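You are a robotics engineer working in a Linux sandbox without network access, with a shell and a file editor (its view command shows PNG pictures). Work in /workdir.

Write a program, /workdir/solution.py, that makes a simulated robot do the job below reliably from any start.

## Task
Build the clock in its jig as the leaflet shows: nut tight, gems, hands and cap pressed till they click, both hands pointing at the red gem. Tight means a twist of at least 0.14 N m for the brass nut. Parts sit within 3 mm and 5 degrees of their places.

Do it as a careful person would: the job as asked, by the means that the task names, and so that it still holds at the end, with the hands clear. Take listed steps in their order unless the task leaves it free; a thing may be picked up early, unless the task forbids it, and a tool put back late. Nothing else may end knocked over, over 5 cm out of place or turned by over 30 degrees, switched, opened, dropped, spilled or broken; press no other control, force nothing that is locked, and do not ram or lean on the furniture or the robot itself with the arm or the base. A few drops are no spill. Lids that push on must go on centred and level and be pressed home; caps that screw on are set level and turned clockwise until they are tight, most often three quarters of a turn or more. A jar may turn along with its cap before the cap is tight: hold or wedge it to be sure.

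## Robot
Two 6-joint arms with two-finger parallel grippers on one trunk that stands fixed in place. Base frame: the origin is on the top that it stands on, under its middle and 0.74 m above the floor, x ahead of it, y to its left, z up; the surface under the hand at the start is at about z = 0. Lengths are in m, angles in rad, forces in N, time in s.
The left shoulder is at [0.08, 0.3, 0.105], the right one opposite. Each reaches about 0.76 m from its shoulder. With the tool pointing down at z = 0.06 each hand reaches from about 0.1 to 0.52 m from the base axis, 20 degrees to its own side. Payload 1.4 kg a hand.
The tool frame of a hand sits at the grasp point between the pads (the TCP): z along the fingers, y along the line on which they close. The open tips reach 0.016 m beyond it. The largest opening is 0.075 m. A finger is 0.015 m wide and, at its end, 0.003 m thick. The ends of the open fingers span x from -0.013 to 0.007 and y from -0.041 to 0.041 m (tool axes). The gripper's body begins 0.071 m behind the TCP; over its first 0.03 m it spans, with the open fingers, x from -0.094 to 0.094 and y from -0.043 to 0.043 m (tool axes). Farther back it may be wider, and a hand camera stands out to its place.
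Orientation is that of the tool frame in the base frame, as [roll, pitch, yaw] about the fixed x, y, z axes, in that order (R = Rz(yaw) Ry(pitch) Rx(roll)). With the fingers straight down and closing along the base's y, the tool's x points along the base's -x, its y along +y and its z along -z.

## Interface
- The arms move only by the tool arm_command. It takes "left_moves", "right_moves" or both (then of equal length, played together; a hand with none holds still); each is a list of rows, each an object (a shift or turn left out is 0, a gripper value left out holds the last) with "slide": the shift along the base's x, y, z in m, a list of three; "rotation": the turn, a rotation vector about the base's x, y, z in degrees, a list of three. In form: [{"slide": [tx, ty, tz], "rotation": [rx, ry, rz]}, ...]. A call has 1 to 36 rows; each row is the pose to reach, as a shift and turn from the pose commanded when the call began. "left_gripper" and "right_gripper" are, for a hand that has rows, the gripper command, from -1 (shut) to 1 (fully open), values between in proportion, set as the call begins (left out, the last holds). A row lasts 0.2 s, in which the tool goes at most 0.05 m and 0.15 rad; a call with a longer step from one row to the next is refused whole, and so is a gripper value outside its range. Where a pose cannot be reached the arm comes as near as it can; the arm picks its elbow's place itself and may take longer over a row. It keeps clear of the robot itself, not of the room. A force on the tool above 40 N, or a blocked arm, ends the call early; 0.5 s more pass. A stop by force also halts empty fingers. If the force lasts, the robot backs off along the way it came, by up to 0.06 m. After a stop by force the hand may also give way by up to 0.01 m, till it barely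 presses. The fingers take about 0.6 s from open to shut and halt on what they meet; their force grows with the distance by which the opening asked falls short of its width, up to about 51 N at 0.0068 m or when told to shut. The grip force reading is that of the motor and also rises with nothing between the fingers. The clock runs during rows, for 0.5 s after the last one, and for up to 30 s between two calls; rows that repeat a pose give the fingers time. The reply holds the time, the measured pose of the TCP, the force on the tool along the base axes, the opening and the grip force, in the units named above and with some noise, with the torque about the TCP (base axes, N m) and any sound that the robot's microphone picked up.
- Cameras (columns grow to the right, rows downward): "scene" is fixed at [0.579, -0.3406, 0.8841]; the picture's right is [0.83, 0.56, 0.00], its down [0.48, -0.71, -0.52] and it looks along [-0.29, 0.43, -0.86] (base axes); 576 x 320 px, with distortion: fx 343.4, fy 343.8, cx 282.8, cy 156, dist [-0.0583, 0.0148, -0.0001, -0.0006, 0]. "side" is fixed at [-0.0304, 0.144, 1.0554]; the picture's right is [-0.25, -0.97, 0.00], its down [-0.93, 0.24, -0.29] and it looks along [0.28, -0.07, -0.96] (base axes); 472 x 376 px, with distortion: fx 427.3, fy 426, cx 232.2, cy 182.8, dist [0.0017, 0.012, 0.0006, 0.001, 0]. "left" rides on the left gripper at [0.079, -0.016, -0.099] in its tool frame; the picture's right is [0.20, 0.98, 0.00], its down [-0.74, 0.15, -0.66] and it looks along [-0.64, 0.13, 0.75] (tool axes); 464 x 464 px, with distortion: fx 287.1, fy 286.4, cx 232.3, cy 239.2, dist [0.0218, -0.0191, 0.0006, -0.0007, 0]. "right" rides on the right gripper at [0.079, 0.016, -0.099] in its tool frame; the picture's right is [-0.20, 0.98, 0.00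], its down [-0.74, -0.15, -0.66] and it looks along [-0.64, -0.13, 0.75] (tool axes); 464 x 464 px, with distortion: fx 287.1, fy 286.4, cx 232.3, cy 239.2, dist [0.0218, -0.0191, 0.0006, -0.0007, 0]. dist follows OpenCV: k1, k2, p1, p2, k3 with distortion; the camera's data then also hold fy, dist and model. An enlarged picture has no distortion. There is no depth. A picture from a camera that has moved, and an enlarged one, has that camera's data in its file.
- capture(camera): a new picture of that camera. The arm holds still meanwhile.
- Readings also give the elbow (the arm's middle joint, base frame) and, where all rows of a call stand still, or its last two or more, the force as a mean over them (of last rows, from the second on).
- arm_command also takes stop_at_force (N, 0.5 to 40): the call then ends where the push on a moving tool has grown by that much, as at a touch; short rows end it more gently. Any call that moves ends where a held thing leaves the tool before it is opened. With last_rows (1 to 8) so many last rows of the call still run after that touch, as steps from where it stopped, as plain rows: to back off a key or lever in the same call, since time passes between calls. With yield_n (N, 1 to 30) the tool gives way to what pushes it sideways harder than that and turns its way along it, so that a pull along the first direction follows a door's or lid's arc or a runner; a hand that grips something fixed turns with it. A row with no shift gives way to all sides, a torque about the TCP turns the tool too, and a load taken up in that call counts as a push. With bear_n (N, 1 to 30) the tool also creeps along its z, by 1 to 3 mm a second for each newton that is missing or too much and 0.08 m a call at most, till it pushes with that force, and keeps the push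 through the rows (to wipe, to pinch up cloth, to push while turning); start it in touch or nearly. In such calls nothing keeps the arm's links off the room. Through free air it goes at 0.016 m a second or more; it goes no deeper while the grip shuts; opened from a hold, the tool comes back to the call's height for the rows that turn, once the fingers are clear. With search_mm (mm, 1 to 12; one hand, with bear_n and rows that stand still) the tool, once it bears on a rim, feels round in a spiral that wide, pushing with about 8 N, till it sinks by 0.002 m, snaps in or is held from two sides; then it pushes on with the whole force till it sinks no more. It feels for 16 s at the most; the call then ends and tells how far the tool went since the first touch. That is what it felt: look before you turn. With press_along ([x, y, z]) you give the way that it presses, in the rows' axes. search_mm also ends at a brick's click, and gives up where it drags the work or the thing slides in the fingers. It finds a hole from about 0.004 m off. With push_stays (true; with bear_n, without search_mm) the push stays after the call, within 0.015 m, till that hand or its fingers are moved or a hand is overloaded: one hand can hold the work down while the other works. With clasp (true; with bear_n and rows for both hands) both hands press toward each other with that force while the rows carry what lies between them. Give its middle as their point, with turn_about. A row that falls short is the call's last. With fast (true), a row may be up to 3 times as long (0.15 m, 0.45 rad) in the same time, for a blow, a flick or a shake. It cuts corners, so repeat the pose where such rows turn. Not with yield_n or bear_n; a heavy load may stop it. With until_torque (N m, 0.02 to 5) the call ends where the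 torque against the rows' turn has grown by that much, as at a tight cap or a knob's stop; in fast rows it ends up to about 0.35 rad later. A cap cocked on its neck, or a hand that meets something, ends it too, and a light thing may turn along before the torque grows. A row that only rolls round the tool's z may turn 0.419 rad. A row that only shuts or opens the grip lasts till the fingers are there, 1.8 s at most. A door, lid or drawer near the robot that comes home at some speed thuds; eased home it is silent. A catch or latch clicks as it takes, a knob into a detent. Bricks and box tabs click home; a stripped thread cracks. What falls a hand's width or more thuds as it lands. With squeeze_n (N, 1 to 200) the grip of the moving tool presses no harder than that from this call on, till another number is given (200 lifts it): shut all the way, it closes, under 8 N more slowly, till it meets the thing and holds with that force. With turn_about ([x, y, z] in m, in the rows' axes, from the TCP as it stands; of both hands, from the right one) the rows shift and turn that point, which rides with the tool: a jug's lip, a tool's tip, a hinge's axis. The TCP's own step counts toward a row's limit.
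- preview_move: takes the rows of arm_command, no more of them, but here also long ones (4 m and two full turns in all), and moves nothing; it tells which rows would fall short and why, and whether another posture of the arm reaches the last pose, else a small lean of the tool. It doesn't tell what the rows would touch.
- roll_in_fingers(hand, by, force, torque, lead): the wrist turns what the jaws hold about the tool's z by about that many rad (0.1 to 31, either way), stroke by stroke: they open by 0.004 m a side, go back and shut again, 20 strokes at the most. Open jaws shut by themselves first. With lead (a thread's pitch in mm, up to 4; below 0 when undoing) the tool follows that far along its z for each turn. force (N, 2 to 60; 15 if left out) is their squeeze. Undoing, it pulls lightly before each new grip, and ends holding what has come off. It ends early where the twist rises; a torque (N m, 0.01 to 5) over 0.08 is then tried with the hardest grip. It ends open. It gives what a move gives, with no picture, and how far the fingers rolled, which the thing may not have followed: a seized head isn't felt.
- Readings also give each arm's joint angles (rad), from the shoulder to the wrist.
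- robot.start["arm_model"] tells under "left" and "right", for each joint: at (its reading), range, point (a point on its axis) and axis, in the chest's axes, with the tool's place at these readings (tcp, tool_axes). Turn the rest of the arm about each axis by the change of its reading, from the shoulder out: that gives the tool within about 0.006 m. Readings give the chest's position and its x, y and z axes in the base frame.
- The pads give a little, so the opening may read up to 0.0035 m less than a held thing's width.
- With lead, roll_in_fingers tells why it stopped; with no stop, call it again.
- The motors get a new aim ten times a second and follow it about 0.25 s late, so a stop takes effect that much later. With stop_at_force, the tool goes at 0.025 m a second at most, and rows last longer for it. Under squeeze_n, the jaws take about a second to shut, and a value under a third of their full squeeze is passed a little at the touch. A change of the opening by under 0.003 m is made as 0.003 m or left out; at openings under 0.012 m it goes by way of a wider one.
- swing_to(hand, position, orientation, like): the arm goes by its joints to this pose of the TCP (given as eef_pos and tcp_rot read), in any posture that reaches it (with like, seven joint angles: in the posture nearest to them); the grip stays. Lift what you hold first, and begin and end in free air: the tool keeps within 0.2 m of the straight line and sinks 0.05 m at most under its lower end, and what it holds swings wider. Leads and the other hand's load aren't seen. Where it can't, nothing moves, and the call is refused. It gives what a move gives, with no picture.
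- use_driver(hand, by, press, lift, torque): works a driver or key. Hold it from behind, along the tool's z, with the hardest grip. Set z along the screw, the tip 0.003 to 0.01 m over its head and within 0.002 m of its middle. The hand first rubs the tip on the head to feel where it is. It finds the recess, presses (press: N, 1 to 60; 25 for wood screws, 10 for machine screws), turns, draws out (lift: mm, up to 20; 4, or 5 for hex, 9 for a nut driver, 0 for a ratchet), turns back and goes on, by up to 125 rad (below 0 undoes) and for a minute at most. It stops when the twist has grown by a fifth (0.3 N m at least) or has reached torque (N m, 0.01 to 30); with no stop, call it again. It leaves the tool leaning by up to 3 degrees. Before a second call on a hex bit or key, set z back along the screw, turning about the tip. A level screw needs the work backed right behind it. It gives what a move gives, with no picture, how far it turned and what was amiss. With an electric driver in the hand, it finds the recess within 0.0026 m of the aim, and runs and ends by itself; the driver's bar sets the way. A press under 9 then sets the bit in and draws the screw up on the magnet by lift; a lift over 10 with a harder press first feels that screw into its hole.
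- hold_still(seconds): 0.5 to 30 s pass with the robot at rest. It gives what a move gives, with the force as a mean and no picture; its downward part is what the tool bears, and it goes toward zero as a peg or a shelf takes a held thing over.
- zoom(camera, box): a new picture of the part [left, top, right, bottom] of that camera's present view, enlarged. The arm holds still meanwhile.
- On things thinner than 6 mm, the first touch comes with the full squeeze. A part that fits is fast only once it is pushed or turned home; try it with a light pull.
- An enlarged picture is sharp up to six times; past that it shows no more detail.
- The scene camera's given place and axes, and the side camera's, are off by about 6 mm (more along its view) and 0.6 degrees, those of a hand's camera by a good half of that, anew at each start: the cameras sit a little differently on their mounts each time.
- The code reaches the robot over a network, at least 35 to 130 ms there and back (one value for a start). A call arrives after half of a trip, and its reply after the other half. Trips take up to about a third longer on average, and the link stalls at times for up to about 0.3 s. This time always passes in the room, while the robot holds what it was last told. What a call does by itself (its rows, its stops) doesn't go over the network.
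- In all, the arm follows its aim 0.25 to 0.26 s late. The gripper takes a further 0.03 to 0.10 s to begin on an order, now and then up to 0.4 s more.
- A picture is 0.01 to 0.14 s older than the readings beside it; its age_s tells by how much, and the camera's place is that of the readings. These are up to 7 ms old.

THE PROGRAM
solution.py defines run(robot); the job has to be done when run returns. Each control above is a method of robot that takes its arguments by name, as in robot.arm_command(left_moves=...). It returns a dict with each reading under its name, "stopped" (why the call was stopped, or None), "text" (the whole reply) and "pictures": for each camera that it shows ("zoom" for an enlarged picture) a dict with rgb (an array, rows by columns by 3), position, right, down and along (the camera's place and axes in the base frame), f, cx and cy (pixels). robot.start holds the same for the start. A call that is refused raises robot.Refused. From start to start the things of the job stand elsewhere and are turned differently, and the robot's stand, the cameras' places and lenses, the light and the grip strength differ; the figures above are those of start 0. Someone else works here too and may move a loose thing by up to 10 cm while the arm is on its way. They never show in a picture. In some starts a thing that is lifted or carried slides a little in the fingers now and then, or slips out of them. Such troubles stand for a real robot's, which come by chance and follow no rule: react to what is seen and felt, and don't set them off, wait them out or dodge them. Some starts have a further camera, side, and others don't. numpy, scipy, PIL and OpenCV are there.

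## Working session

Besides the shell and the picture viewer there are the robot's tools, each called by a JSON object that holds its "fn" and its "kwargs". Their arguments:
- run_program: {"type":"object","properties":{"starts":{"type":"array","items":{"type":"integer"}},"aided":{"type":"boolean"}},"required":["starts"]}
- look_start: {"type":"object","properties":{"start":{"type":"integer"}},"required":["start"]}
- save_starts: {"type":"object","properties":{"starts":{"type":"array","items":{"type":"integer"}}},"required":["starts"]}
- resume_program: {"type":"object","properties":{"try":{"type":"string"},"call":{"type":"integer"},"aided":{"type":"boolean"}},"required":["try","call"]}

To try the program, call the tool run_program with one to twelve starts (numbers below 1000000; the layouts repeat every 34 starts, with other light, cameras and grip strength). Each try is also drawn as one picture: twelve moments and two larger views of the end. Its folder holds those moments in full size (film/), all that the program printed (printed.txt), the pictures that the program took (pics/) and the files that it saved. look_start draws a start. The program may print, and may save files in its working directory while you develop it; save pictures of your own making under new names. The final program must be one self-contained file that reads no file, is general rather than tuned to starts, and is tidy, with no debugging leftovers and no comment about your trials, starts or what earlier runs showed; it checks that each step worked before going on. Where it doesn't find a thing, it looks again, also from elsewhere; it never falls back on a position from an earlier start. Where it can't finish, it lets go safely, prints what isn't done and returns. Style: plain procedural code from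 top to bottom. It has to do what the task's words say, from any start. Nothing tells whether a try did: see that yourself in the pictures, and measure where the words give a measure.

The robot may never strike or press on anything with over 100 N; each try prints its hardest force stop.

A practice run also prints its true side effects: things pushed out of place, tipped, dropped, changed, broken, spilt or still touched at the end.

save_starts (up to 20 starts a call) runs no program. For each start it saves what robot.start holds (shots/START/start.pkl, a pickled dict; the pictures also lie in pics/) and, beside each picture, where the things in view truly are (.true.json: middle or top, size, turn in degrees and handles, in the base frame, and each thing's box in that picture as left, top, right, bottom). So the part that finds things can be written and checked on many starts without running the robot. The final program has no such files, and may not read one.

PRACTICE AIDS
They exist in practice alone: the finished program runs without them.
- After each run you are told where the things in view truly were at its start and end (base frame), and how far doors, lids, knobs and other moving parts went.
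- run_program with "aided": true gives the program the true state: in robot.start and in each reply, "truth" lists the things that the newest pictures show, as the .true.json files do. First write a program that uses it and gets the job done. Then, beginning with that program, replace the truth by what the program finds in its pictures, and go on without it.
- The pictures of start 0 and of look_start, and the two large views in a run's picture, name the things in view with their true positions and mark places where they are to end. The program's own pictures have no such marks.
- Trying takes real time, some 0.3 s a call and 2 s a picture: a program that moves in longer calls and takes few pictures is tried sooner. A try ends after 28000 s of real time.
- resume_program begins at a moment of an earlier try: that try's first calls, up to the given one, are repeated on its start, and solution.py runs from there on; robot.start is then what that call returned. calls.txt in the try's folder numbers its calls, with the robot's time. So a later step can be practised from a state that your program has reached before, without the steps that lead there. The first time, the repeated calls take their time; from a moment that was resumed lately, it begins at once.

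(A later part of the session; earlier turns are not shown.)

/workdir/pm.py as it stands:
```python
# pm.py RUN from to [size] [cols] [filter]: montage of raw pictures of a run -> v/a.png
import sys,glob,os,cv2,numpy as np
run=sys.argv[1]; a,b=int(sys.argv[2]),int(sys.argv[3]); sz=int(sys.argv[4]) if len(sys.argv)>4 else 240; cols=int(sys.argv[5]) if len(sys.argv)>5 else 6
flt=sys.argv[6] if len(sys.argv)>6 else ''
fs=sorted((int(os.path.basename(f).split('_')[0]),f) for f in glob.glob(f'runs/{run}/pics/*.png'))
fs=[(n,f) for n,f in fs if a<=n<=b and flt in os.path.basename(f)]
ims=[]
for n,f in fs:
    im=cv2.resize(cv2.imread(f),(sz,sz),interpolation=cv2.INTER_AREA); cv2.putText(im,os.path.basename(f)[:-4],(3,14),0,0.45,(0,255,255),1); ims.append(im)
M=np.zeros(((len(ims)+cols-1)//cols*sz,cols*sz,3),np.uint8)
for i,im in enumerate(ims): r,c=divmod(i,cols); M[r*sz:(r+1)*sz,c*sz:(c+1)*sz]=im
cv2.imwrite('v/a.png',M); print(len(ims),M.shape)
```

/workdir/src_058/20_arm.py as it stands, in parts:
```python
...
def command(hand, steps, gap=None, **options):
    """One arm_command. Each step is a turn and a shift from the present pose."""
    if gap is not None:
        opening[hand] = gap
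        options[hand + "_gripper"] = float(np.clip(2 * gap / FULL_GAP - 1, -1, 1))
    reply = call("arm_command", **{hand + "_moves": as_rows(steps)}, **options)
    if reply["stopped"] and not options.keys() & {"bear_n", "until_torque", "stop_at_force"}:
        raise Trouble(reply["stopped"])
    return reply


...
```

View /workdir/runs/058_start187/film.png

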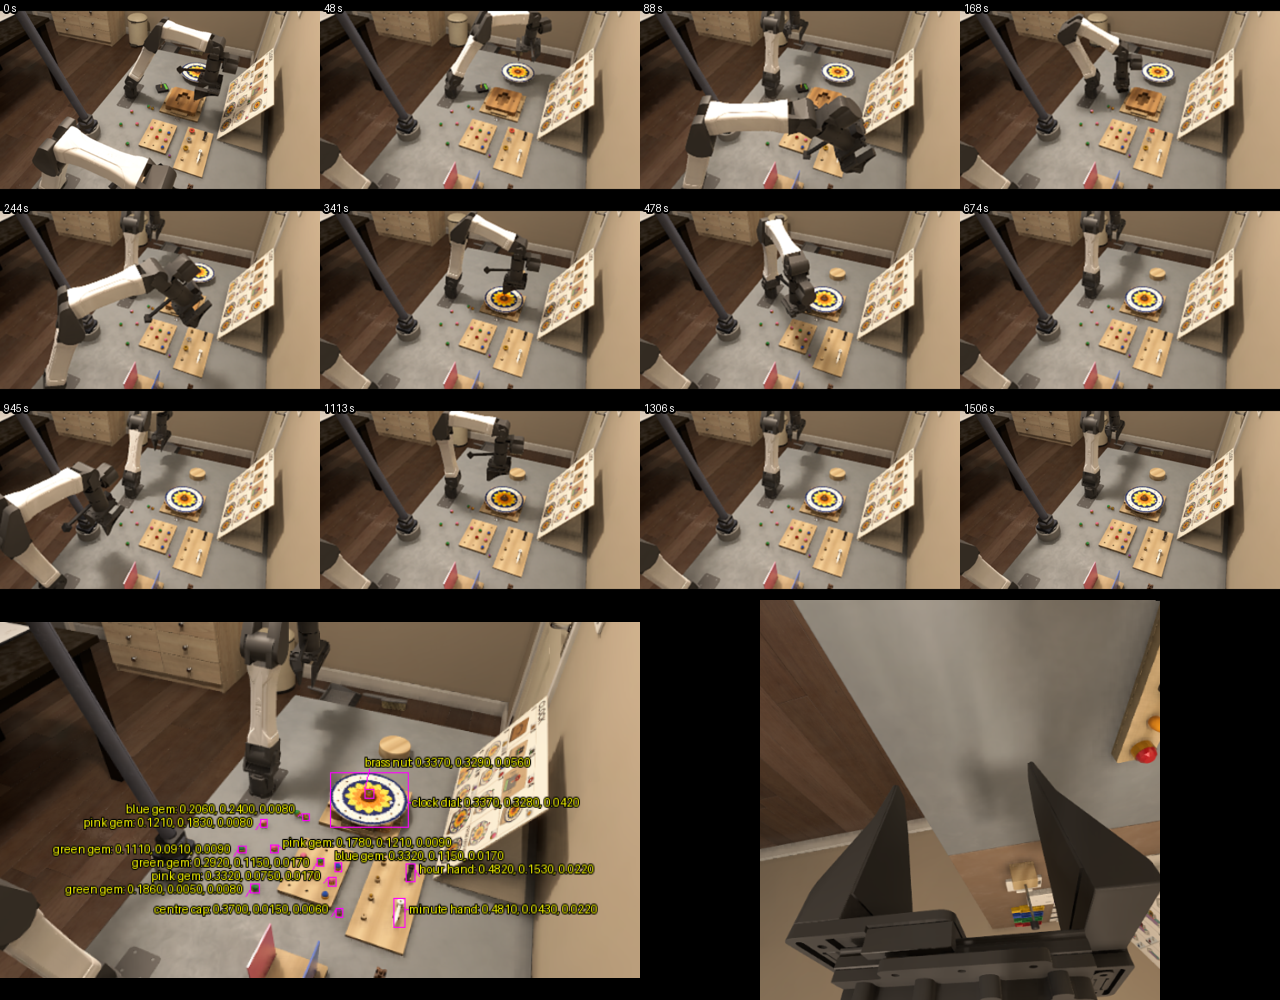

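```bash
cd /workdir && awk '$2>440 && $2<560' runs/058_start187/calls.txt | tr '\n' ';' | sed 's/arm_command/a/g; s/ s / /g'; echo; cat src/72_install.py
```

```text
234 442.1 a;235 442.1 capture;236 445.8 a;237 445.8 capture;238 450.0 a;239 450.1 capture;240 453.1 a;241 453.1 capture;242 456.2 a;243 456.2 capture;244 461.1 a;245 461.1 capture;246 463.9 a;247 463.9 capture;248 468.2 a;249 468.3 capture;250 472.6 a;251 472.6 capture;252 478.4 a;253 478.5 capture;254 482.5 a;255 482.6 capture;256 487.8 a;257 487.8 capture;258 491.5 a;259 491.5 capture;260 497.6 a;261 497.6 capture;262 502.6 a;263 502.6 capture;264 507.1 a;265 507.2 capture;266 513.4 a;267 513.4 capture;268 520.2 a;269 520.2 capture;270 528.2 a;271 528.3 capture;272 532.6 a;273 532.6 capture;274 537.5 a;275 537.5 capture;276 543.2 a;277 543.2 capture;278 548.7 a;279 548.8 capture;280 554.3 a;


# ---------------------------------------------------------------- setting parts in

PUSH, SEARCH, TRIES, OVER_PIN = 28, 6, 8, 0.083
# Ever wider ways over a seat on which a part is rubbed to find its hole, in mm ahead and to the left.
STROKES = ([], [(4, 0), (-4, 0)], [(4, 2.7), (-4, 2.7), (-4, -2.7), (4, -2.7)])
# The gap between the finger tips for pressing on a part, and the height of its top, in mm.
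TOPS = {"rubber washer": (13, 4), "steel washer": (13, 2), "cap": (0, 12), **dict.fromkeys(GEMS, (0, 13.2))}

flaws = []


def move_jig(change):
    for thing in things:
        if thing.fixed:
            thing.T = change @ thing.T


def check_host(hand, host, least=0.2):
    """Takes the place of the base or the dial anew, as this hand's camera sees it from where it is."""
    view, shape = take(hand), SHAPES[host.kind]
    slack = [0.7 * DEG, 0.7 * DEG, 2 * DEG, 4 * MM, 4 * MM, 2.5 * MM]
    found = fit([view], shape, host.T, slack, 4 * MM)
    if found.quality < 0.5 or np.linalg.norm((found.T - host.T)[:3, 3]) > 3 * MM:
        starts = match(view, shape, [shifted(host.T, z * MM * UP) for z in (-4, 0, 4)], grid([0.014, 0.014, 0], 2 * MM), 2 * MM)
        found = max([found] + [fit([view], shape, T, slack, 2.5 * MM, expected=host.T) for _, T in starts[:2]], key=lambda found: found.quality)
    log("host", host.kind, "q", found.quality, dm(difference(found.T, host.T)))
    if found.quality < least:
        raise Trouble(f"the {hand} camera does not show the {host.kind}")
    if host.fixed:
        move_jig(found.T @ inverse(host.T))
    host.T = found.T


def seat_of(step, height=0.0):
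    return step.host.T @ step.spun @ pose(None, UP * height)


def over_seat(held, step, height):
    """The pose of the tool that holds the part this high over its seat."""
    return seat_of(step, height) @ inverse(held.inside)


def offset_from_seat(held, step):
    return placed(inverse(seat_of(step)), (tool(held.hand) @ held.inside)[:3, 3])


def come_onto(held, step):
    """Comes down to just over where the part enters. The joints keep their aim best on a way that goes on downward."""
    for tries in range(5):
        for above in (9, 6, 3) if tries or offset_from_seat(held, step)[2] < step.entry + 7.5 * MM else (6, 3):
            follow(held.hand, [over_seat(held, step, step.entry + above * MM)], 0.004)
        log("onto", offset_from_seat(held, step) / MM)
        if np.hypot(*offset_from_seat(held, step)[:2]) < (1.1 + 0.2 * tries) * MM:
            return


def line_up(held, step):
    """Brings the part over its seat, looking at both before each move."""
    kind = held.thing.kind
    for looks in range(6):
        check_host(held.hand, step.host)
        if check_grip(held) < 0.45 and "hand" in kind:
            held.direct = False
            raise Trouble(f"the blade of the {kind} does not show between the fingers")
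        if kind not in POINTED:
            step.spun = step.spun @ level((0, 0, 0), yaw_of(inverse(seat_of(step)) @ held.thing.T))
        off, askew = offset_from_seat(held, step), np.linalg.norm(difference(held.thing.T, seat_of(step))[:3])
        log("off", off / MM, askew / DEG)
        if np.hypot(*off[:2]) < 3.5 * MM and askew < (3 + 0.3 * looks) * DEG:
            return
        settle(held.hand, over_seat(held, step, step.entry + 10 * MM), 1.8 * MM, 2 * MM)
    raise Trouble(f"the {kind} could not be lined up")


def crooked(held):
    """Whether the gem sits askew between the pads."""
    return abs(held.inside[1, 2]) > np.sin(4 * DEG) or gap_of(held.hand) > width_of(held.thing.kind) - 0.6 * MM


def gauge_depth(held, step):
    """Stands the gem's stem on the dial beside its hole. The height at which it then shows tells how the camera misjudges distance."""
    hand = held.hand
    inward = -7 * MM * unit((seat_of(step) - step.host.T)[:3, 3] * [1, 1, 0])
    settle(hand, shifted(over_seat(held, step, step.entry + 4 * MM), inward), 1.5 * MM, 2 * MM)
    press(hand, 3)
    check_host(hand, step.host)
    check_grip(held)
    sight = unit(placed(held.inside, waist(held.thing.kind)) - mount(hand)[:3, 3])
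    too_high = np.clip(offset_from_seat(held, step)[2] - step.entry, -5 * MM, 5 * MM)
    log("gauge", hand, offset_from_seat(held, step) / MM, reading[hand + "_contact_force"])
    change = sight * too_high / min(tool(hand)[2, :3] @ sight, -0.6)
    held.inside, held.error = shifted(held.inside, -change), held.error + change
    if not crooked(held):
        depth_errors[hand].append(held.error)
    rise(hand, 5 * MM)


def sink_to(held, step, height, force):
    """Lets the part down till it bears. Where it does so too high it is slid to the middle, and then felt in."""
    press(held.hand, force)
    for tries in range(4):
        log("sunk to", offset_from_seat(held, step) / MM, reading[held.hand + "_contact_force"])
        if not still_held(held):
            break
        if offset_from_seat(held, step)[2] < height + 3.5 * MM:
            return
        if tries == 0:
            rub(held, step, [])
        if tries < 3:
            press(held.hand, force, SEARCH if tries == 1 else None)
    raise Trouble(f"the {held.thing.kind} does not go down to its seat")


def clicked():
    """Whether the part has clicked home and has not popped out again."""
    heard = " ".join(sounds)
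    return max(heard.rfind("snap"), heard.rfind("click")) > heard.rfind("pop")


def lower_movement(held, step):
    sink_to(held, step, 0.0, 6)


def thread_on(held, step, height):
    """Lowers a ring over the shaft to this height, step by step, and looks that it hasn't caught on the way."""
    for at in (step.entry - 2 * MM, step.entry - 7 * MM, step.entry - 12 * MM, height):
        follow(held.hand, [over_seat(held, step, at)], 0.004)
        log("ring", offset_from_seat(held, step) / MM)
        if reading[held.hand + "_contact_force"][2] > 3 and np.hypot(*offset_from_seat(held, step)[:2]) > 2.5 * MM:
            raise Trouble(f"the {held.thing.kind} has come down on the tip of the shaft")
    before, clearness = held.inside, check_grip(held)
    log("ring at", offset_from_seat(held, step) / MM, tilt_of(held.thing.T) / DEG)
    caught = np.linalg.norm((held.inside - before)[:3, 3]) > 2.4 * MM or tilt_of(held.thing.T) > 9 * DEG
    if caught or clearness < 0.5 or np.hypot(*offset_from_seat(held, step)[:2]) > 4.5 * MM:
        held.direct = False
        raise Trouble(f"the {held.thing.kind} does not go over the shaft")


def lower_washer(held, step):
    """From the top of the thread the washer slides down by itself."""
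    thread_on(held, step, step.drop)


def lower_nut(held, step):
    thread_on(held, step, 0.014)
    sink_to(held, step, step.drop, 3)


def rub(held, step, stroke):
    """Slides the part along the stroke and to the middle of its seat, under a light push. The arm yields a little before it slides."""
    ahead = unit(-tool(held.hand)[:3, 0] * [1, 1, 0])
    off = (tool(held.hand) @ held.inside - seat_of(step))[:3, 3] * [1, 1, 0]
    if np.linalg.norm(off) > 5 * MM or not still_held(held):
        raise Trouble(f"the {held.thing.kind} has skidded off its seat")
    way, end = [np.eye(4)], -off - (0 if stroke else 1.5 * MM) * unit(off)
    for place in [(x * ahead + y * np.cross(UP, ahead)) * MM - off for x, y in stroke] + [end] * 3:
        way += between(way[-1], pose(None, place), 1.2 * MM, 1)
    command(held.hand, [difference(T, way[0]) for T in way[1:]], bear_n=5, press_along=[0, 0, -1])
    log("rubbed to", offset_from_seat(held, step) / MM, reading[held.hand + "_contact_force"])


def push_home(held, step):
    """After the click some push is kept on, or the hand would pull the part out again as it springs back."""
    press(held.hand, PUSH)
    log("pressed to", offset_from_seat(held, step) / MM, reading[held.hand + "_contact_force"])
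    press(held.hand, 7 if clicked() else 1, rows=5)
    log("relaxed to", offset_from_seat(held, step) / MM, reading[held.hand + "_contact_force"])


def aim(held, step):
    """Turns the pinched clock hand on its shaft. Returns whether its blade is seen to point at the red gem.

    A small error is only halved, since it may be that of this look.
    """
    for _ in range(4):
        check_host(held.hand, step.host)
        clearness = check_grip(held)
        off = yaw_of(inverse(seat_of(step)) @ held.thing.T)
        log("aim", off / DEG, offset_from_seat(held, step) / MM)
        small = abs(off) < 6 * DEG
        if abs(off) > 1.5 * DEG:
            about = seat_of(step) @ level((0, 0, 0), -off / 2 if small else -np.clip(off, -0.9, 0.9)) @ inverse(seat_of(step))
            follow(held.hand, [about @ tool(held.hand)], 0.004)
        if small:
            return clearness > 0.45
    return False


def press_in(held, step):
    """Presses the part till it clicks, rubbing it over its seat while it doesn't. One that is in without a click is left there."""
    hand, entered = held.hand, max(step.entry - 3.5 * MM, 2.9 * MM)
    press(hand, 5)
    log("touched at", offset_from_seat(held, step) / MM, reading[hand + "_contact_force"])
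    for stroke in STROKES:
        if stroke or np.hypot(*offset_from_seat(held, step)[:2]) > 0.9 * MM:
            rub(held, step, stroke)
        if not clicked() and offset_from_seat(held, step)[2] < max(entered, 7.5 * MM * (stroke is STROKES[-1])):
            if "hand" in held.thing.kind and not aim(held, step):
                break
            push_home(held, step)
        if clicked():
            return
    check_host(hand, step.host)
    check_grip(held)
    log("no click at", offset_from_seat(held, step) / MM)
    on_pin = step.entry > 0.01 and offset_from_seat(held, step)[2] < entered
    if np.linalg.norm(offset_from_seat(held, step) / ([3 * MM, 3 * MM, 1] if on_pin else [1.7 * MM, 1.7 * MM, 5 * MM])) > 1:
        rise(hand, 5 * MM)
        if not clicked():
            raise Trouble(f"the {held.thing.kind} does not find its way in")
        press(hand, 1)


def press_on_top(held, step, force):
    """Pushes the part down with the finger tips, which straddle the shaft where that stands out."""
    hand, (gap, top) = held.hand, TOPS[held.thing.kind]
    R = tool(hand)[:3, :3]
    lowest = [np.clip(-60 * R[2, 0], -5, 5) * MM, 0, 0.016]
    set_gap(hand, gap * MM)
    for height, allowed in ((0.018, 2 * MM), (0.008, 0.8 * MM)):
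        settle(hand, pose(R, seat_of(step, top * MM + height)[:3, 3] - R @ lowest), allowed, 2 * MM)
    press(hand, force)
    log("pressed on top", placed(inverse(seat_of(step)), placed(tool(hand), lowest)) / MM, reading[hand + "_contact_force"])
    press(hand, 1, rows=5)
    rise(hand, 0.03)
    set_gap(hand, open_gap(held.thing.kind))


def lie_on_seat(held, step):
    """Looks how the part lies, in the frame of its seat. None where it isn't about on the seat."""
    hand, kind = held.hand, held.thing.kind
    check_host(hand, step.host)
    view = close_up(hand, seat_of(step)[:3, 3], span_of(kind)[1] + 0.02)
    starts = [seat_of(step, height) for height in (0, 4 * MM)]
    if "hand" in kind:
        turned = [seat_of(step, height * MM) @ level((0, 0, 0), yaw * DEG) for height in (0, 4, 8) for yaw in range(0, 360, 8)]
        starts += [T for _, T in trace(view, kind, turned, 1.6 * MM)[:4]]
    fits = [fit_small(view, kind, T, [5 * DEG] * 3 + [2 * MM, 2 * MM, 3 * MM], 2 * MM) for T in starts]
    found = max(fits, key=lambda found: found.quality - 30 * np.linalg.norm((found.T - seat_of(step))[:2, 3]))
    lies = inverse(seat_of(step)) @ found.T
    log("lies", kind, lies, found.quality, found.score)
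    return lies if found.quality > 0.45 and np.hypot(*lies[:2, 3]) < 4 * MM else None


def lies_home(held, step):
    lies = lie_on_seat(held, step)
    return lies is not None and abs(lies[2, 3]) < 5.5 * MM and tilt_of(lies) < 9 * DEG


def movement_is_in(held, step):
    """Looks from where the hand is, and in doubt from higher up on either side."""
    return lies_home(held, step) or any(look_from_above(held.hand, seat_of(step)[:3, 3], aside * DEG) and lies_home(held, step) for aside in (40, -40))


def washer_is_down(held, step):
    """One that has jammed aslant on the thread is levelled and pushed down by the upright fingers of the left hand."""
    above = seat_of(step, 0.06)[:3, 3]
    for heading, force in ((0, 3), (75, 6)):
        if lies_home(held, step):
            return True
        held.hand = "left"
        reach_for("left", pose(hand_turn(bearing_of("left", above) + heading * DEG), above))
        check_host("left", step.host)
        press_on_top(held, step, force)
    return lies_home(held, step)


def nut_is_on(held, step):
    """Feels for the nut on the thread."""
    hand = held.hand
    settle(hand, over_seat(held, step, step.drop), 2 * MM, 2 * MM)
    set_gap(hand, 0.0, 10)
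    there = still_held(held)
    set_gap(hand, open_gap("nut"))
    rise(hand, 0.035)
    return there


def has_clicked(held, step):
    for _ in range(2):
        if not clicked() and lies_home(held, step):
            press_on_top(held, step, PUSH)
    log("placed", lies_home(held, step))
    return clicked()


def take_on_shaft(held, step, lies):
    """Pinches a clock hand that lies loose on its shaft, high on its hub so that the tips stay clear of what is under it."""
    hand, kind = held.hand, held.thing.kind
    turned = level((0, 0, 0), np.clip(yaw_of(lies), -0.6, 0.6))
    grip = seat_of(step, (1.3 - held.pick.higher) * MM) @ turned @ inverse(held.pick.inside)
    set_gap(hand, open_gap(kind))
    settle(hand, shifted(grip, 0.012 * UP), 1.5 * MM, 3 * MM)
    settle(hand, grip, 1 * MM, 0.8 * MM)
    log("on shaft", dm(difference(tool(hand), grip)))
    held.inside = inverse(tool(hand)) @ seat_of(step) @ level((0, 0, 0), yaw_of(lies))
    return shut_on(hand, kind, 0.0)


def points_at_twelve(held, step):
    """A clock hand that has not clicked yet is taken again, aimed and pressed. After the click it no longer turns."""
    hand, kind = held.hand, held.thing.kind
    for tries in range(5):
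        set_gap(hand, 0.05)
        lies = lie_on_seat(held, step)
        if clicked() or tries == 4:
            break
        there = take_on_shaft(held, step, np.eye(4) if lies is None else lies)
        if there and aim(held, step):
            push_home(held, step)
        set_gap(hand, open_gap(kind))
        rise(hand, 0.03)
        if not there and lies is None:
            break
    if clicked() and lies is not None and abs(yaw_of(lies)) > 5 * DEG:
        flaws.append(f"aiming the {kind} at the red gem")
    return clicked()


def set_in(held, step, missed):
    """Takes the part to its seat, lets go and checks it. One that slips out over the seat may have dropped into it."""
    hand, thing = held.hand, held.thing
    way = way_to_set(hand, thing.kind, held.inside, step, room_around(all_but(thing)), 0.01)
    if way is None:
        held.direct = False
        raise Trouble(f"the {thing.kind} cannot reach its seat as it is held")
    step.spun = way.spun
    sounds.clear()
    reach_for(hand, shifted(way.T, (step.entry + 0.010 + sag(held)) * UP))
    if sag(held):
        check_grip(held)
        settle(hand, shifted(way.T, (step.entry + 0.010) * UP), 4 * MM, 4 * MM)
    try:
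        line_up(held, step)
        if thing.kind in GEMS and (len(depth_errors[hand]) < 3 or missed or crooked(held)):
            gauge_depth(held, step)
            line_up(held, step)
        come_onto(held, step)
        step.lower(held, step)
    except Trouble as trouble:
        log("TROUBLE in set_in", trouble, still_held(held))
        if still_held(held) and not clicked():
            raise
    let_go(held, max(OVER_PIN - placed(tool(hand), 0.016 * UP)[2], 0.0))
    thing.T = step.host.T @ way.seat
    if not step.is_home(held, step):
        look_for_fallen(thing)
        raise Trouble(f"the {thing.kind} is not home")
    thing.T, thing.fixed = step.host.T @ way.seat, True


def install(kind, step):
    """Sets a part of this kind in a free seat of the step, and tries again where that fails."""
    for attempt in range(TRIES):
        try:
            if attempt:
                recover(keep=attempt % 2 == 1)
            return set_in(holding["left"] or holding["right"] or fetch(kind, step), step, attempt > 0)
        except Trouble as trouble:
            print(f"{kind}: {trouble}")
            log("TROUBLE", kind, trouble)
    raise Trouble(f"the {kind} could not be set in")
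```

```bash
cd /workdir && cat src/90_job.py; cat src/20_arm.py
```

```text
# ---------------------------------------------------------------- the job

GEM_HOURS = {"red gem": (12,), "blue gem": (3, 6, 9), "green gem": (1, 4, 7, 10), "pink gem": (2, 5, 8, 11)}
JOB = ["movement", "rubber washer", "dial", "steel washer", "nut",
       *[kind for kind, hours in GEM_HOURS.items() for _ in hours], "hour hand", "minute hand", "cap"]
# On what a part goes, how it is lowered and checked, and in mm: how high its seat is on that, how far over the seat it enters, and is let go.
SEATS = {
    "movement": ("base", lower_movement, movement_is_in, 20, 20, 0),
    "rubber washer": ("base", lower_washer, washer_is_down, 36, 39, 21),
    "steel washer": ("dial", lower_washer, washer_is_down, 4, 31, 13),
    "nut": ("dial", lower_nut, nut_is_on, 6, 29, 6),
    **dict.fromkeys(GEM_HOURS, ("dial", press_in, has_clicked, 4, 4, 0)),
    "hour hand": ("dial", press_in, points_at_twelve, 14, 20.5, 0),
    "minute hand": ("dial", press_in, points_at_twelve, 22, 12.5, 0),
    "cap": ("dial", press_in, has_clicked, 30, 4.5, 0),
}


def step_for(kind):
    host, lower, is_home, height, entry, drop = SEATS[kind]
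    places = [turn(-UP * hour * np.pi / 6) @ [GEM_RING, 0, 0] for hour in GEM_HOURS[kind]] if kind in GEM_HOURS else [np.zeros(3)]
    seats = [level(place + height * MM * UP) for place in places]
    taken = [thing.T[:3, 3] for thing in all_of(kind) if thing.fixed]
    seats = [seat for seat in seats if all(np.linalg.norm((the(host).T @ seat)[:3, 3] - place) > 0.01 for place in taken)]
    return Record(host=the(host), seats=seats, entry=entry * MM, drop=drop * MM, lower=lower, is_home=is_home)


def do(item):
    if item == "dial":
        fit_dial()
    else:
        install(item, step_for(item))
    if item == "nut":
        checkpoint("nut on")
        tighten_nut()


def clear_hands():
    """Lays down what is still held, at the last try right where the hand is, and takes both hands away from the clock."""
    for hand in sorted(HANDS, key=lambda hand: (holding[hand] is None, hand == "left")):
        for tries_left in (2, 1, 0):
            try:
                if holding[hand] and not tries_left:
                    press(hand, 2, rows=30)
                    let_go(holding[hand], HOVER)
                if tool(hand)[2, 3] < 0.1:
                    rise(hand, 0.04)
                if holding[hand] and still_held(holding[hand]):
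                    lay_down(holding[hand])
                park(hand)
                break
            except Trouble as trouble:
                print(f"{hand} hand: {trouble}")


def run(given):
    global robot
    robot = given
    take_readings(robot.start)
    left_to_do = list(JOB)
    try:
        survey()
        checkpoint("survey")
        while left_to_do:
            do(left_to_do[0])
            checkpoint(left_to_do[0])
            left_to_do.pop(0)
    except Exception as trouble:  # whatever has gone wrong, the hands are still to be cleared
        print(f"Stopped: {trouble}.")
        log("STOPPED", trouble)
    clear_hands()
    print("Not done: " + ", ".join(flaws + left_to_do) if flaws + left_to_do else "The clock is built.")


# ---------------------------------------------------------------- the arms

ARM_BASE = {"left": np.array([0.06, 0.3, 0.0]), "right": np.array([0.06, -0.3, 0.0])}
SHOULDER_OUT, SHOULDER_UP = 0.02, 0.105
LINKS, FOREARM_RISE = np.array([0.2640, 0.2522, 0.0740]), 1.8110
WRIST_IN_TOOL = np.array([-0.044, 0.0, -0.1663])
FINGERS_DOWN = np.diag([-1.0, 1.0, -1.0])
JOINT_LOW = np.array([-2.5, -1.536, 0.035, -1.536, -1.536, -2.059])
JOINT_HIGH = np.array([2.5, 2.059, 3.054, 1.536, 1.536, 2.059])
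FULL_GAP = 0.075

robot = None
reading = {}
read_pose = {}
arm_error = {hand: np.zeros(12) for hand in HANDS}  # of the six joints, then the turn and shift of the arm's foot
trim = {hand: 0.0 for hand in HANDS}  # how much higher the tool is than that says, where it stands now
opening = {hand: FULL_GAP for hand in HANDS}
sounds = []


def partner(hand):
    return HANDS[1 - HANDS.index(hand)]


def forward(q):
    """The tool's pose from the arm's foot. q: bearing, shoulder, elbow, wrist pitch, swing, roll."""
    rises = np.array([np.pi / 2 - q[1], FOREARM_RISE - q[1] - q[2], np.pi / 2 - q[1] - q[2] - q[3]])
    out, up = SHOULDER_OUT + LINKS @ np.cos(rises), SHOULDER_UP + LINKS @ np.sin(rises)
    R = turn(UP * q[0]) @ turn([0, q[1] + q[2] + q[3] - np.pi, 0]) @ turn([q[4], 0, 0]) @ turn(UP * q[5]) @ FINGERS_DOWN
    return pose(R, [out * np.cos(q[0]), out * np.sin(q[0]), up] - R @ WRIST_IN_TOOL)


def backward(T):
    """The joint angles for a pose from the arm's foot, and the room left before the elbow is nearly straight."""
    upper, fore, link = LINKS
    wrist = placed(T, WRIST_IN_TOOL)
    bearing = np.arctan2(wrist[1], wrist[0])
    R = turn(-UP * bearing) @ T[:3, :3] @ FINGERS_DOWN
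    pitch, swing, roll = np.arctan2(R[0, 2], R[2, 2]), -np.arcsin(np.clip(R[1, 2], -1, 1)), np.arctan2(R[1, 0], R[1, 1])
    out = np.hypot(wrist[0], wrist[1]) - SHOULDER_OUT + link * np.sin(pitch)
    up = wrist[2] - SHOULDER_UP + link * np.cos(pitch)
    span = np.hypot(out, up)
    at_shoulder = np.arccos(np.clip((upper ** 2 + span ** 2 - fore ** 2) / (2 * upper * span), -1, 1))
    at_wrist = np.arccos(np.clip((fore ** 2 + span ** 2 - upper ** 2) / (2 * fore * span), -1, 1))
    shoulder = np.pi / 2 - np.arctan2(up, out) - at_shoulder
    elbow = FOREARM_RISE - np.pi / 2 + at_shoulder + at_wrist
    stretch = at_shoulder + at_wrist - 0.3 - 10 * max(span - upper - fore, 0)
    return np.array([bearing, shoulder, elbow, pitch + np.pi - shoulder - elbow, swing, roll]), stretch


def foot_of(hand, error):
    return nudged(pose(None, ARM_BASE[hand]), error[6:])


def pose_at(hand, q):
    """Where the tool truly is when the motors stand at q."""
    return shifted(foot_of(hand, arm_error[hand]) @ forward(q + arm_error[hand][:6]), trim[hand] * UP)


def joints_for(hand, T):
    """The motor angles that put the tool at T, and the room left to their limits (below 0: out of reach)."""
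    q, stretch = backward(inverse(foot_of(hand, arm_error[hand])) @ shifted(T, -trim[hand] * UP))
    q -= arm_error[hand][:6]
    return q, min(np.min(q - JOINT_LOW), np.min(JOINT_HIGH - q), stretch)


def motor_angles(hand, read):
    return backward(shifted(read, -ARM_BASE[hand]))[0]


def as_read(hand, T):
    return shifted(forward(joints_for(hand, T)[0]), ARM_BASE[hand])


def take_readings(reply):
    reading.update({key: value for key, value in reply.items() if key.startswith(HANDS)})
    for hand in HANDS:
        if hand + "_eef_pos" in reply:
            read_pose[hand] = pose(Rotation.from_euler("xyz", reply[hand + "_tcp_rot"]).as_matrix(), reply[hand + "_eef_pos"])


def tool(hand):
    return pose_at(hand, motor_angles(hand, read_pose[hand]))


def hand_turn(heading, lean=0.0, side=0.0):
    """Fingers down with the camera looking along heading, then leaned ahead and aside."""
    return turn(UP * heading) @ turn([side, 0, 0]) @ turn([0, -lean, 0]) @ FINGERS_DOWN


def call(control, **arguments):
    try:
        reply = getattr(robot, control)(**arguments)
    except robot.Refused as refusal:
        raise Trouble(f"{control} was refused: {refusal}")
    take_readings(reply)
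    sounds.append(str(reply.get("heard")))
    return reply


def as_rows(steps):
    return [{"rotation": (np.asarray(s[:3]) / DEG).tolist(), "slide": np.asarray(s[3:], float).tolist()} for s in steps]


def command(hand, steps, gap=None, **options):
    """One arm_command. Each step is a turn and a shift from the present pose."""
    if gap is not None:
        opening[hand] = gap
        options[hand + "_gripper"] = float(np.clip(2 * gap / FULL_GAP - 1, -1, 1))
    reply = call("arm_command", **{hand + "_moves": as_rows(steps)}, **options)
    if reply["stopped"] and not options.keys() & {"bear_n", "until_torque", "stop_at_force"}:
        raise Trouble(reply["stopped"])
    return reply


def between(A, B, stride, twist):
    """Poses on the straight way from A to B, A left out."""
    d = difference(B, A)
    count = int(np.ceil(max(np.linalg.norm(d[3:]) / stride, np.linalg.norm(d[:3]) / twist, 1)))
    return [nudged(A, d * (i + 1) / count) for i in range(count)]


def follow(hand, poses, stride=0.04, rest=2, **options):
    """Takes the tool through these true poses."""
    way = [read_pose[hand]]
    for T in poses:
        way += between(way[-1], as_read(hand, T), stride, 0.38 if options.get("fast") else 0.13)
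    way += way[-1:] * rest
    for first in range(0, len(way) - 1, 36):
        reply = command(hand, [difference(T, way[first]) for T in way[first + 1:first + 37]], **options)
        if reply["stopped"]:
            break
    return reply
```

```bash
cd /workdir && awk '$2>325 && $2<445' runs/058_start187/calls.txt | tr '\n' ';' | sed 's/arm_command/a/g; s/ s / /g; s/capture/c/g'; echo; python3 pm.py 058_start187 178 232 213 6; grep -n -B12 -A3 "is in the way" src/*.py | cut -d- -f3- | head -90; ls runs/058_start187 | head
```

```text
146 326.4 a;147 327.8 a;148 328.9 a;149 330.1 a;150 331.3 a;151 333.6 a;152 334.8 a;153 334.8 c;154 336.2 a;155 336.3 c;156 336.3 zoom;157 340.9 a;158 342.1 a;159 342.1 c;160 342.4 zoom;161 343.8 a;162 344.9 a;163 346.4 a;164 347.8 a;165 349.2 a;166 350.5 a;167 350.6 zoom;168 352.0 a;169 353.5 a;170 353.6 c;171 353.8 zoom;172 355.5 a;173 361.7 a;174 361.8 zoom;175 363.6 a;176 364.8 a;177 366.1 a;178 367.3 a;179 369.7 a;180 370.8 a;181 370.9 c;182 372.3 a;183 372.3 c;184 372.4 zoom;185 376.9 a;186 378.1 a;187 378.1 c;188 378.3 zoom;189 379.5 a;190 379.6 c;191 379.8 zoom;192 381.0 a;193 381.1 c;194 381.3 zoom;195 382.6 a;196 382.7 c;197 382.9 zoom;198 384.3 a;199 384.3 c;200 384.6 zoom;201 386.0 a;202 387.1 a;203 388.5 a;204 389.9 a;205 391.2 a;206 392.4 a;207 392.4 zoom;208 395.0 a;209 396.4 a;210 398.0 a;211 399.5 a;212 400.7 a;213 401.8 a;214 403.4 a;215 403.5 c;216 405.2 a;217 409.4 a;218 409.5 zoom;219 413.9 a;220 414.0 zoom;221 414.1 zoom;222 417.8 a;223 417.9 c;224 420.9 a;225 420.9 c;226 424.6 a;227 424.7 c;228 429.3 a;229 429.4 c;230 433.1 a;231 433.1 c;232 437.4 a;233 437.5 c;234 442.1 a;235 442.1 c;
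22 (852, 1278, 3)


def settle(hand, T, aside, height):
    """Takes up what the soft joints leave undone. Every move scatters a little, so it asks less with each try."""
    for moves in range(10):
        miss = difference(T, tool(hand))
        if np.linalg.norm(miss / [3 * DEG, 3 * DEG, 3 * DEG, aside, aside, height]) < 1.1 ** moves:
            return True
        if moves > 2 and np.linalg.norm(miss[3:]) > 12 * MM:
            raise Trouble(f"the {hand} hand does not get to its aim")
        follow(hand, [T], 0.01)
        if np.linalg.norm(reading[hand + "_contact_force"]) > 20:
src/37_moving.py:99:            raise Trouble(f"something is in the way of the {hand} hand")
    return False


calls.txt
film
film.png
pics
printed.txt
solution.py
```

View /workdir/v/a.png

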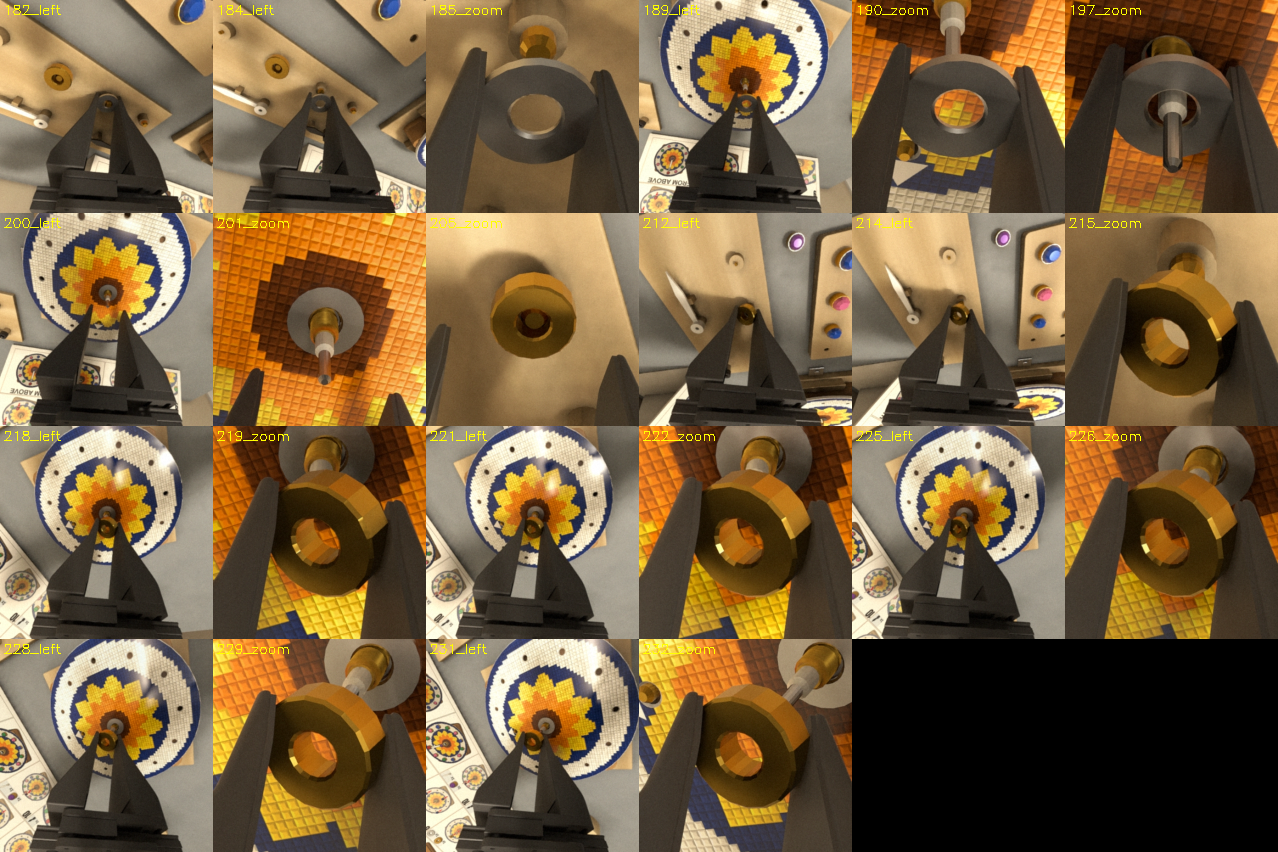

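```bash
cd /workdir && python3 pm.py 058_start187 233 262 300 4; cat src/70_handle.py
```

```text
8 (600, 1200, 3)


# ---------------------------------------------------------------- picking up and laying down

STILL = [np.zeros(6)]
holding = {hand: None for hand in HANDS}
depth_errors = {hand: [] for hand in HANDS}  # how far from its true place the camera has seen a gripped part, in the tool frame


def gap_of(hand):
    return reading[hand + "_finger_gap"]


def set_gap(hand, gap, squeeze=200):
    return command(hand, STILL * 3, gap=gap, squeeze_n=squeeze)


def press(hand, force, search=None, rows=10):
    """Bears down, with a search after feeling round for a way in."""
    options = {"search_mm": search} if search else {}
    command(hand, STILL * (4 if search else rows), bear_n=force, press_along=[0, 0, -1], **options)


def span_of(kind):
    """The middle of the part in its own frame, and how far it reaches from there."""
    corners = corners_of(kind)
    middle = (corners.min(0) + corners.max(0)) / 2
    return middle, np.linalg.norm(corners - middle, axis=1).max()


def inspect(hand, thing):
    """Takes a close look at a resting part. Returns whether it is there."""
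    (middle, span), floors = span_of(thing.kind), floor_map()
    for reach in (0.013, 0.026):
        view = close_up(hand, placed(thing.T, middle), span + reach + 0.003)
        found = examine(view, thing, reach, floors)
        twins = [twin for twin in all_but(thing) if found and twin.kind in TUMBLING and np.linalg.norm(centre(twin) - centre(found)) < 0.011]
        if found and not any(twin.fixed for twin in twins):
            log("inspect", hand, found.kind, found.T, "q", found.quality, "s", found.score, "moved", (centre(found) - centre(thing)) / MM, "sunk", found.sunk / MM)
            if not (found.kind == "gem" and thing.kind in GEMS and tilt_of(found.T) > 45 * DEG):
                thing.kind = found.kind
            trim[hand] += found.sunk
            thing.T = shifted(found.T, found.sunk * UP)
            for twin in twins:
                forget(twin)
            return True
        log("inspect failed", thing.kind, found and (found.quality, found.score))
    return False


def look_alikes(kind):
    return [kind, "gem"] if kind in TUMBLING else [kind]


def look_for(thing, within):
    """Looks round the place where a part has gone from."""
    forget(thing)
    search(look_alikes(thing.kind), centre(thing), within=within)


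def look_afresh(thing):
    """Forgets a part and its loose neighbours, and notes them anew from nearby."""
    for rest in loose(*SMALL):
        if np.linalg.norm(centre(rest) - centre(thing)) < 0.05:
            forget(rest)
    look_for(thing, 0.08)


def look_for_fallen(thing):
    fallen.update(look_alikes(thing.kind))
    look_for(thing, 0.15)


def reach_for(hand, T):
    miss = difference(T, tool(hand))
    if np.linalg.norm(miss[3:]) > 0.015 or np.linalg.norm(miss[:3]) > 12 * DEG:
        park(partner(hand))
        travel(hand, T, holding[hand])
    settle(hand, T, 4 * MM, 4 * MM)


def shut_on(hand, kind, doubt):
    """Shuts gently, so that a part that is met badly doesn't shoot off, and then with the part's squeeze. Returns whether it is gripped."""
    hardest = GRIPS[kind][2]
    for squeeze in sorted({7, hardest}):
        set_gap(hand, 0.0, squeeze)
        log("gap", kind, squeeze, gap_of(hand) / MM)
        if not (-3.8 if squeeze == hardest else -2.4) * MM - doubt / 3 < gap_of(hand) - width_of(kind) < 1.5 * MM + doubt:
            return False
    return True


def come_down(hand, T):
    """Takes the fingers down round a part. Tips that meet the floor when they are nearly there rest on it lightly."""
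    settle(hand, shifted(T, 0.012 * UP), 2 * MM, 5 * MM)
    try:
        return settle(hand, T, 1.6 * MM, 0.9 * MM)
    except Trouble:
        if np.linalg.norm((tool(hand) - T)[:3, 3]) > 4 * MM:
            raise
    press(hand, 1)
    return True


def lift(held):
    """Lifts the part. Where it comes off a post and the board doesn't stay behind, it is put back and False is returned."""
    hand, start, slack = held.hand, tool(held.hand), [1 * DEG, 1 * DEG, 4 * DEG, 4 * MM, 4 * MM, 1 * MM]
    on_post = held.thing.T[2, 3] > POST_TOP - 2 * MM and any(lies_on(board, held.thing) for board in all_of("board"))
    before = fit([take(hand)], SHAPES["board"], the("board").T, slack, 8 * MM) if on_post else None
    rise(hand, HOVER)
    if on_post and before.quality > 0.6 and fit([take(hand)], SHAPES["board"], before.T, slack, 4 * MM).quality < 0.6 * before.quality:
        log("BOARD came along", before.quality)
        settle(hand, shifted(start, 5 * MM * UP), 1.5 * MM, 2 * MM)
        press(hand, 2)
        let_go(held, HOVER)
        return False
    return True


def pick_up(thing, pick, step):
    """Grips and lifts the part. Returns how it is held, or None where it isn't as it was thought to be."""
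    kind = thing.kind
    for _ in range(4):
        hand = pick.hand
        log("plan", kind, thing.T, hand, pick.T, "lean", pick.lean / DEG, "direct", pick.direct, "rough", pick.rough, pick.total, "gap", pick.gap / MM)
        if opening[hand] != pick.gap:
            set_gap(hand, pick.gap)
        reach_for(hand, shifted(pick.T, hover(kind) * UP))
        if not inspect(hand, thing):
            false_sightings.append(centre(thing))
            look_for(thing, 0.12)
            return None
        if centre(thing)[2] < POST_TOP and not any(lies_on(tray, thing) for tray in all_of("tray")):
            view = take(hand)
            check_plates(view, thing)
            find_small([view])
            log("things", len(things))
        better = plan(thing, step)
        if thing.kind != kind or better is None:
            return None
        vars(pick).update(vars(better))
        miss = difference(shifted(pick.T, hover(kind) * UP), tool(hand))
        if pick.hand == hand and np.linalg.norm(miss[3:]) < 9 * MM and np.linalg.norm(miss[:3]) < 12 * DEG:
            break
    else:
        return None
    if opening[hand] != pick.gap:
        set_gap(hand, pick.gap)
    arrived = come_down(hand, pick.T)
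    if arrived and pick.higher == ON_FLOOR:
        press(hand, 2)
    log("arrived", arrived, dm(difference(pick.T, tool(hand))))
    if not (arrived and shut_on(hand, kind, 2.5 * MM * pick.rough)):
        set_gap(hand, pick.gap)
        rise(hand, hover(kind))
        return None
    inside = inverse(tool(hand)) @ thing.T
    squared = turn_onto(inside[:3, 2], inside[:3, 2] * [1, pick.rough, 1]) @ inside[:3, :3]
    holding[hand] = Record(hand=hand, thing=thing, pick=pick, direct=pick.direct, slid=False, error=np.median(depth_errors[hand] or [np.zeros(3)], axis=0),
                           inside=by_waist(kind, squared, placed(inside, waist(kind)) * [1, 0, 1]))
    if lift(holding[hand]):
        check_grip(holding[hand])
    return holding[hand]


def still_held(held):
    """The movement may also hang by the thinner parts of its shaft."""
    return gap_of(held.hand) > (0.5 * MM if held.thing.kind == "movement" else width_of(held.thing.kind) - 4.5 * MM)


def check_grip(held):
    """Looks how the part sits in the fingers now. Returns how clearly that shows, from 0 to 1."""
    hand, kind = held.hand, held.thing.kind
    if not still_held(held):
        raise Trouble(f"the {kind} slipped out of the fingers")
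    if kind == "movement" and gap_of(hand) < 5.5 * MM and not held.slid:
        held.inside, held.direct, held.slid = held.inside @ pose(None, -0.02 * UP), False, True
        raise Trouble("the movement has slid down in the fingers")
    middle, span = span_of(kind)
    view = close_up(hand, placed(tool(hand) @ held.inside, middle), span + 0.008)
    expected = view.tool @ by_waist(kind, held.inside[:3, :3], (placed(held.inside, waist(kind)) + held.error) * [1, 0, 1])
    slack = [1 * DEG, 3 * DEG, 5 * DEG if kind in POINTED else 1 * DEG, 1.5 * MM, 0.15 * MM, 2 * MM]
    found = fit_small(view, kind, expected, slack, 1.2 * MM, view.tool[:3, :3])
    if "hand" in kind:
        turned = [fit_small(view, kind, found.T @ level((0, 0, 0), yaw * DEG), slack, 1.2 * MM, view.tool[:3, :3]) for yaw in (-9, -4.5, 4.5, 9)]
        found = max([found] + turned, key=lambda found: found.quality)
    if found.quality < 0.5 or np.linalg.norm(centre(found) - placed(expected, waist(kind))) > 1.5 * MM:
        starts = [by_waist(kind, turn(view.tool[:3, 1] * tip * DEG) @ expected[:3, :3], placed(expected, waist(kind)) + view.tool[:3, :3] @ [x * MM, 0, z * MM])
                  for tip, x, z in ((0, -2.5, 0), (0, 2.5, 0), (0, 0, 2.5), (0, 0, -2.5), (-10, 0, 0), (10, 0, 0), (-22, 0, 0), (22, 0, 0))]
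        starts += [T for _, T in overlay(view, kind, [expected] + starts[4:], 6 * MM)[:2]]
        others = [fit_small(view, kind, T, slack, 1.5 * MM, view.tool[:3, :3], expected) for T in starts]
        found = max([found] + others, key=lambda found: found.quality + 0.2 * found.score - 12 * np.linalg.norm(centre(found) - placed(expected, waist(kind))))
    log("in hand", kind, "q", found.quality, "s", found.score, dm(difference(inverse(view.tool) @ found.T, held.inside)), placed(inverse(view.tool) @ found.T, waist(kind)) / MM)
    if "hand" in kind and placed(inverse(view.tool), centre(found))[2] > 19.5 * MM:  # a hub so far beyond the tips would not be held
        found.quality = 0.0
    if found.quality > 0.35:
        held.inside = shifted(inverse(view.tool) @ found.T, -held.error)
    held.thing.T = view.tool @ held.inside
    return found.quality


def let_go(held, height):
    held.thing.T = tool(held.hand) @ held.inside
    holding[held.hand] = None
    set_gap(held.hand, open_gap(held.thing.kind))
    rise(held.hand, height)


def lay_down(held):
    """Sets the part down gently on a free spot, or else where it came from."""
    hand, thing = held.hand, held.thing
    room = room_around(all_but(thing))
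    ways = (way_to_lay(hand, thing.kind, held.inside, free_spots(thing), room, 0.02, fall * MM) for fall in (0, 3, 7))
    way = next(filter(None, ways), held.pick)
    log("lay", way.T, way.T @ held.inside)
    thing.laid += 1
    reach_for(hand, shifted(way.T, HOVER * UP))
    check_grip(held)
    settle(hand, shifted(way.T, 6 * MM * UP), 2.5 * MM, 2 * MM)
    press(hand, 2)
    log("laid", dm(difference(tool(hand), way.T)), tool(hand) @ held.inside, reading[hand + "_contact_force"])
    let_go(held, hover(thing.kind))
    if not inspect(hand, thing):
        look_for(thing, 0.12)


def find_another(kinds):
    """Searches the table. Where that shows nothing, the part may have been taken for something else, so it starts afresh."""
    near = the("base").T[:3, 3] + [-0.12, -0.05, 0]
    if search(kinds, near, surveyed if "movement" in kinds else ()):
        return
    fallen.update(kinds)
    for _ in range(2):
        false_sightings.clear()
        things[:] = [thing for thing in things if thing.fixed or thing.kind not in SMALL]
        if search(kinds, near, spacing=0.26):
            return
    raise Missing(f"no {kinds[0]} was found")


def fetch(kind, step):
    """Finds a part of this kind and takes it so that it can go straight to a seat, laying it over if need be."""
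    kinds = look_alikes(kind)
    for _ in range(10):
        if not loose(*kinds):
            find_another(kinds)
        if min(centre(thing)[0] for thing in loose(*kinds)) < NEAR_BODY + 0.02:
            for hand in HANDS:
                park(hand)
        plans = [(pick, thing) for thing in loose(*kinds) if (pick := plan(thing, step))]
        if not plans:
            false_sightings.append(centre(loose(*kinds)[0]))
            look_afresh(loose(*kinds)[0])
            continue
        pick, thing = min(plans, key=lambda entry: entry[0].total + 5 * (entry[1].kind != kind))
        try:
            held = pick_up(thing, pick, step)
        finally:
            if not any(holding.values()):
                failed_picks.append(pick)
        if held and held.direct:
            return held
        if held:
            lay_down(held)
    raise Trouble(f"the {kind} could not be gripped")


def recover(keep):
    """After a mishap: lifts the hands, lays down what they hold unless it is to be kept, and looks for what fell."""
    for hand in HANDS:
        held = holding[hand]
        if held and not still_held(held):
            holding[hand], held.thing.T = None, tool(hand) @ held.inside
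            set_gap(hand, open_gap(held.thing.kind))
        if tool(hand)[2, 3] < 0.11:
            rise(hand, 0.03)
            check_plates(take(hand))
        if held and not holding[hand]:
            look_for_fallen(held.thing)
        elif held and not (keep and held.direct):
            lay_down(held)
```

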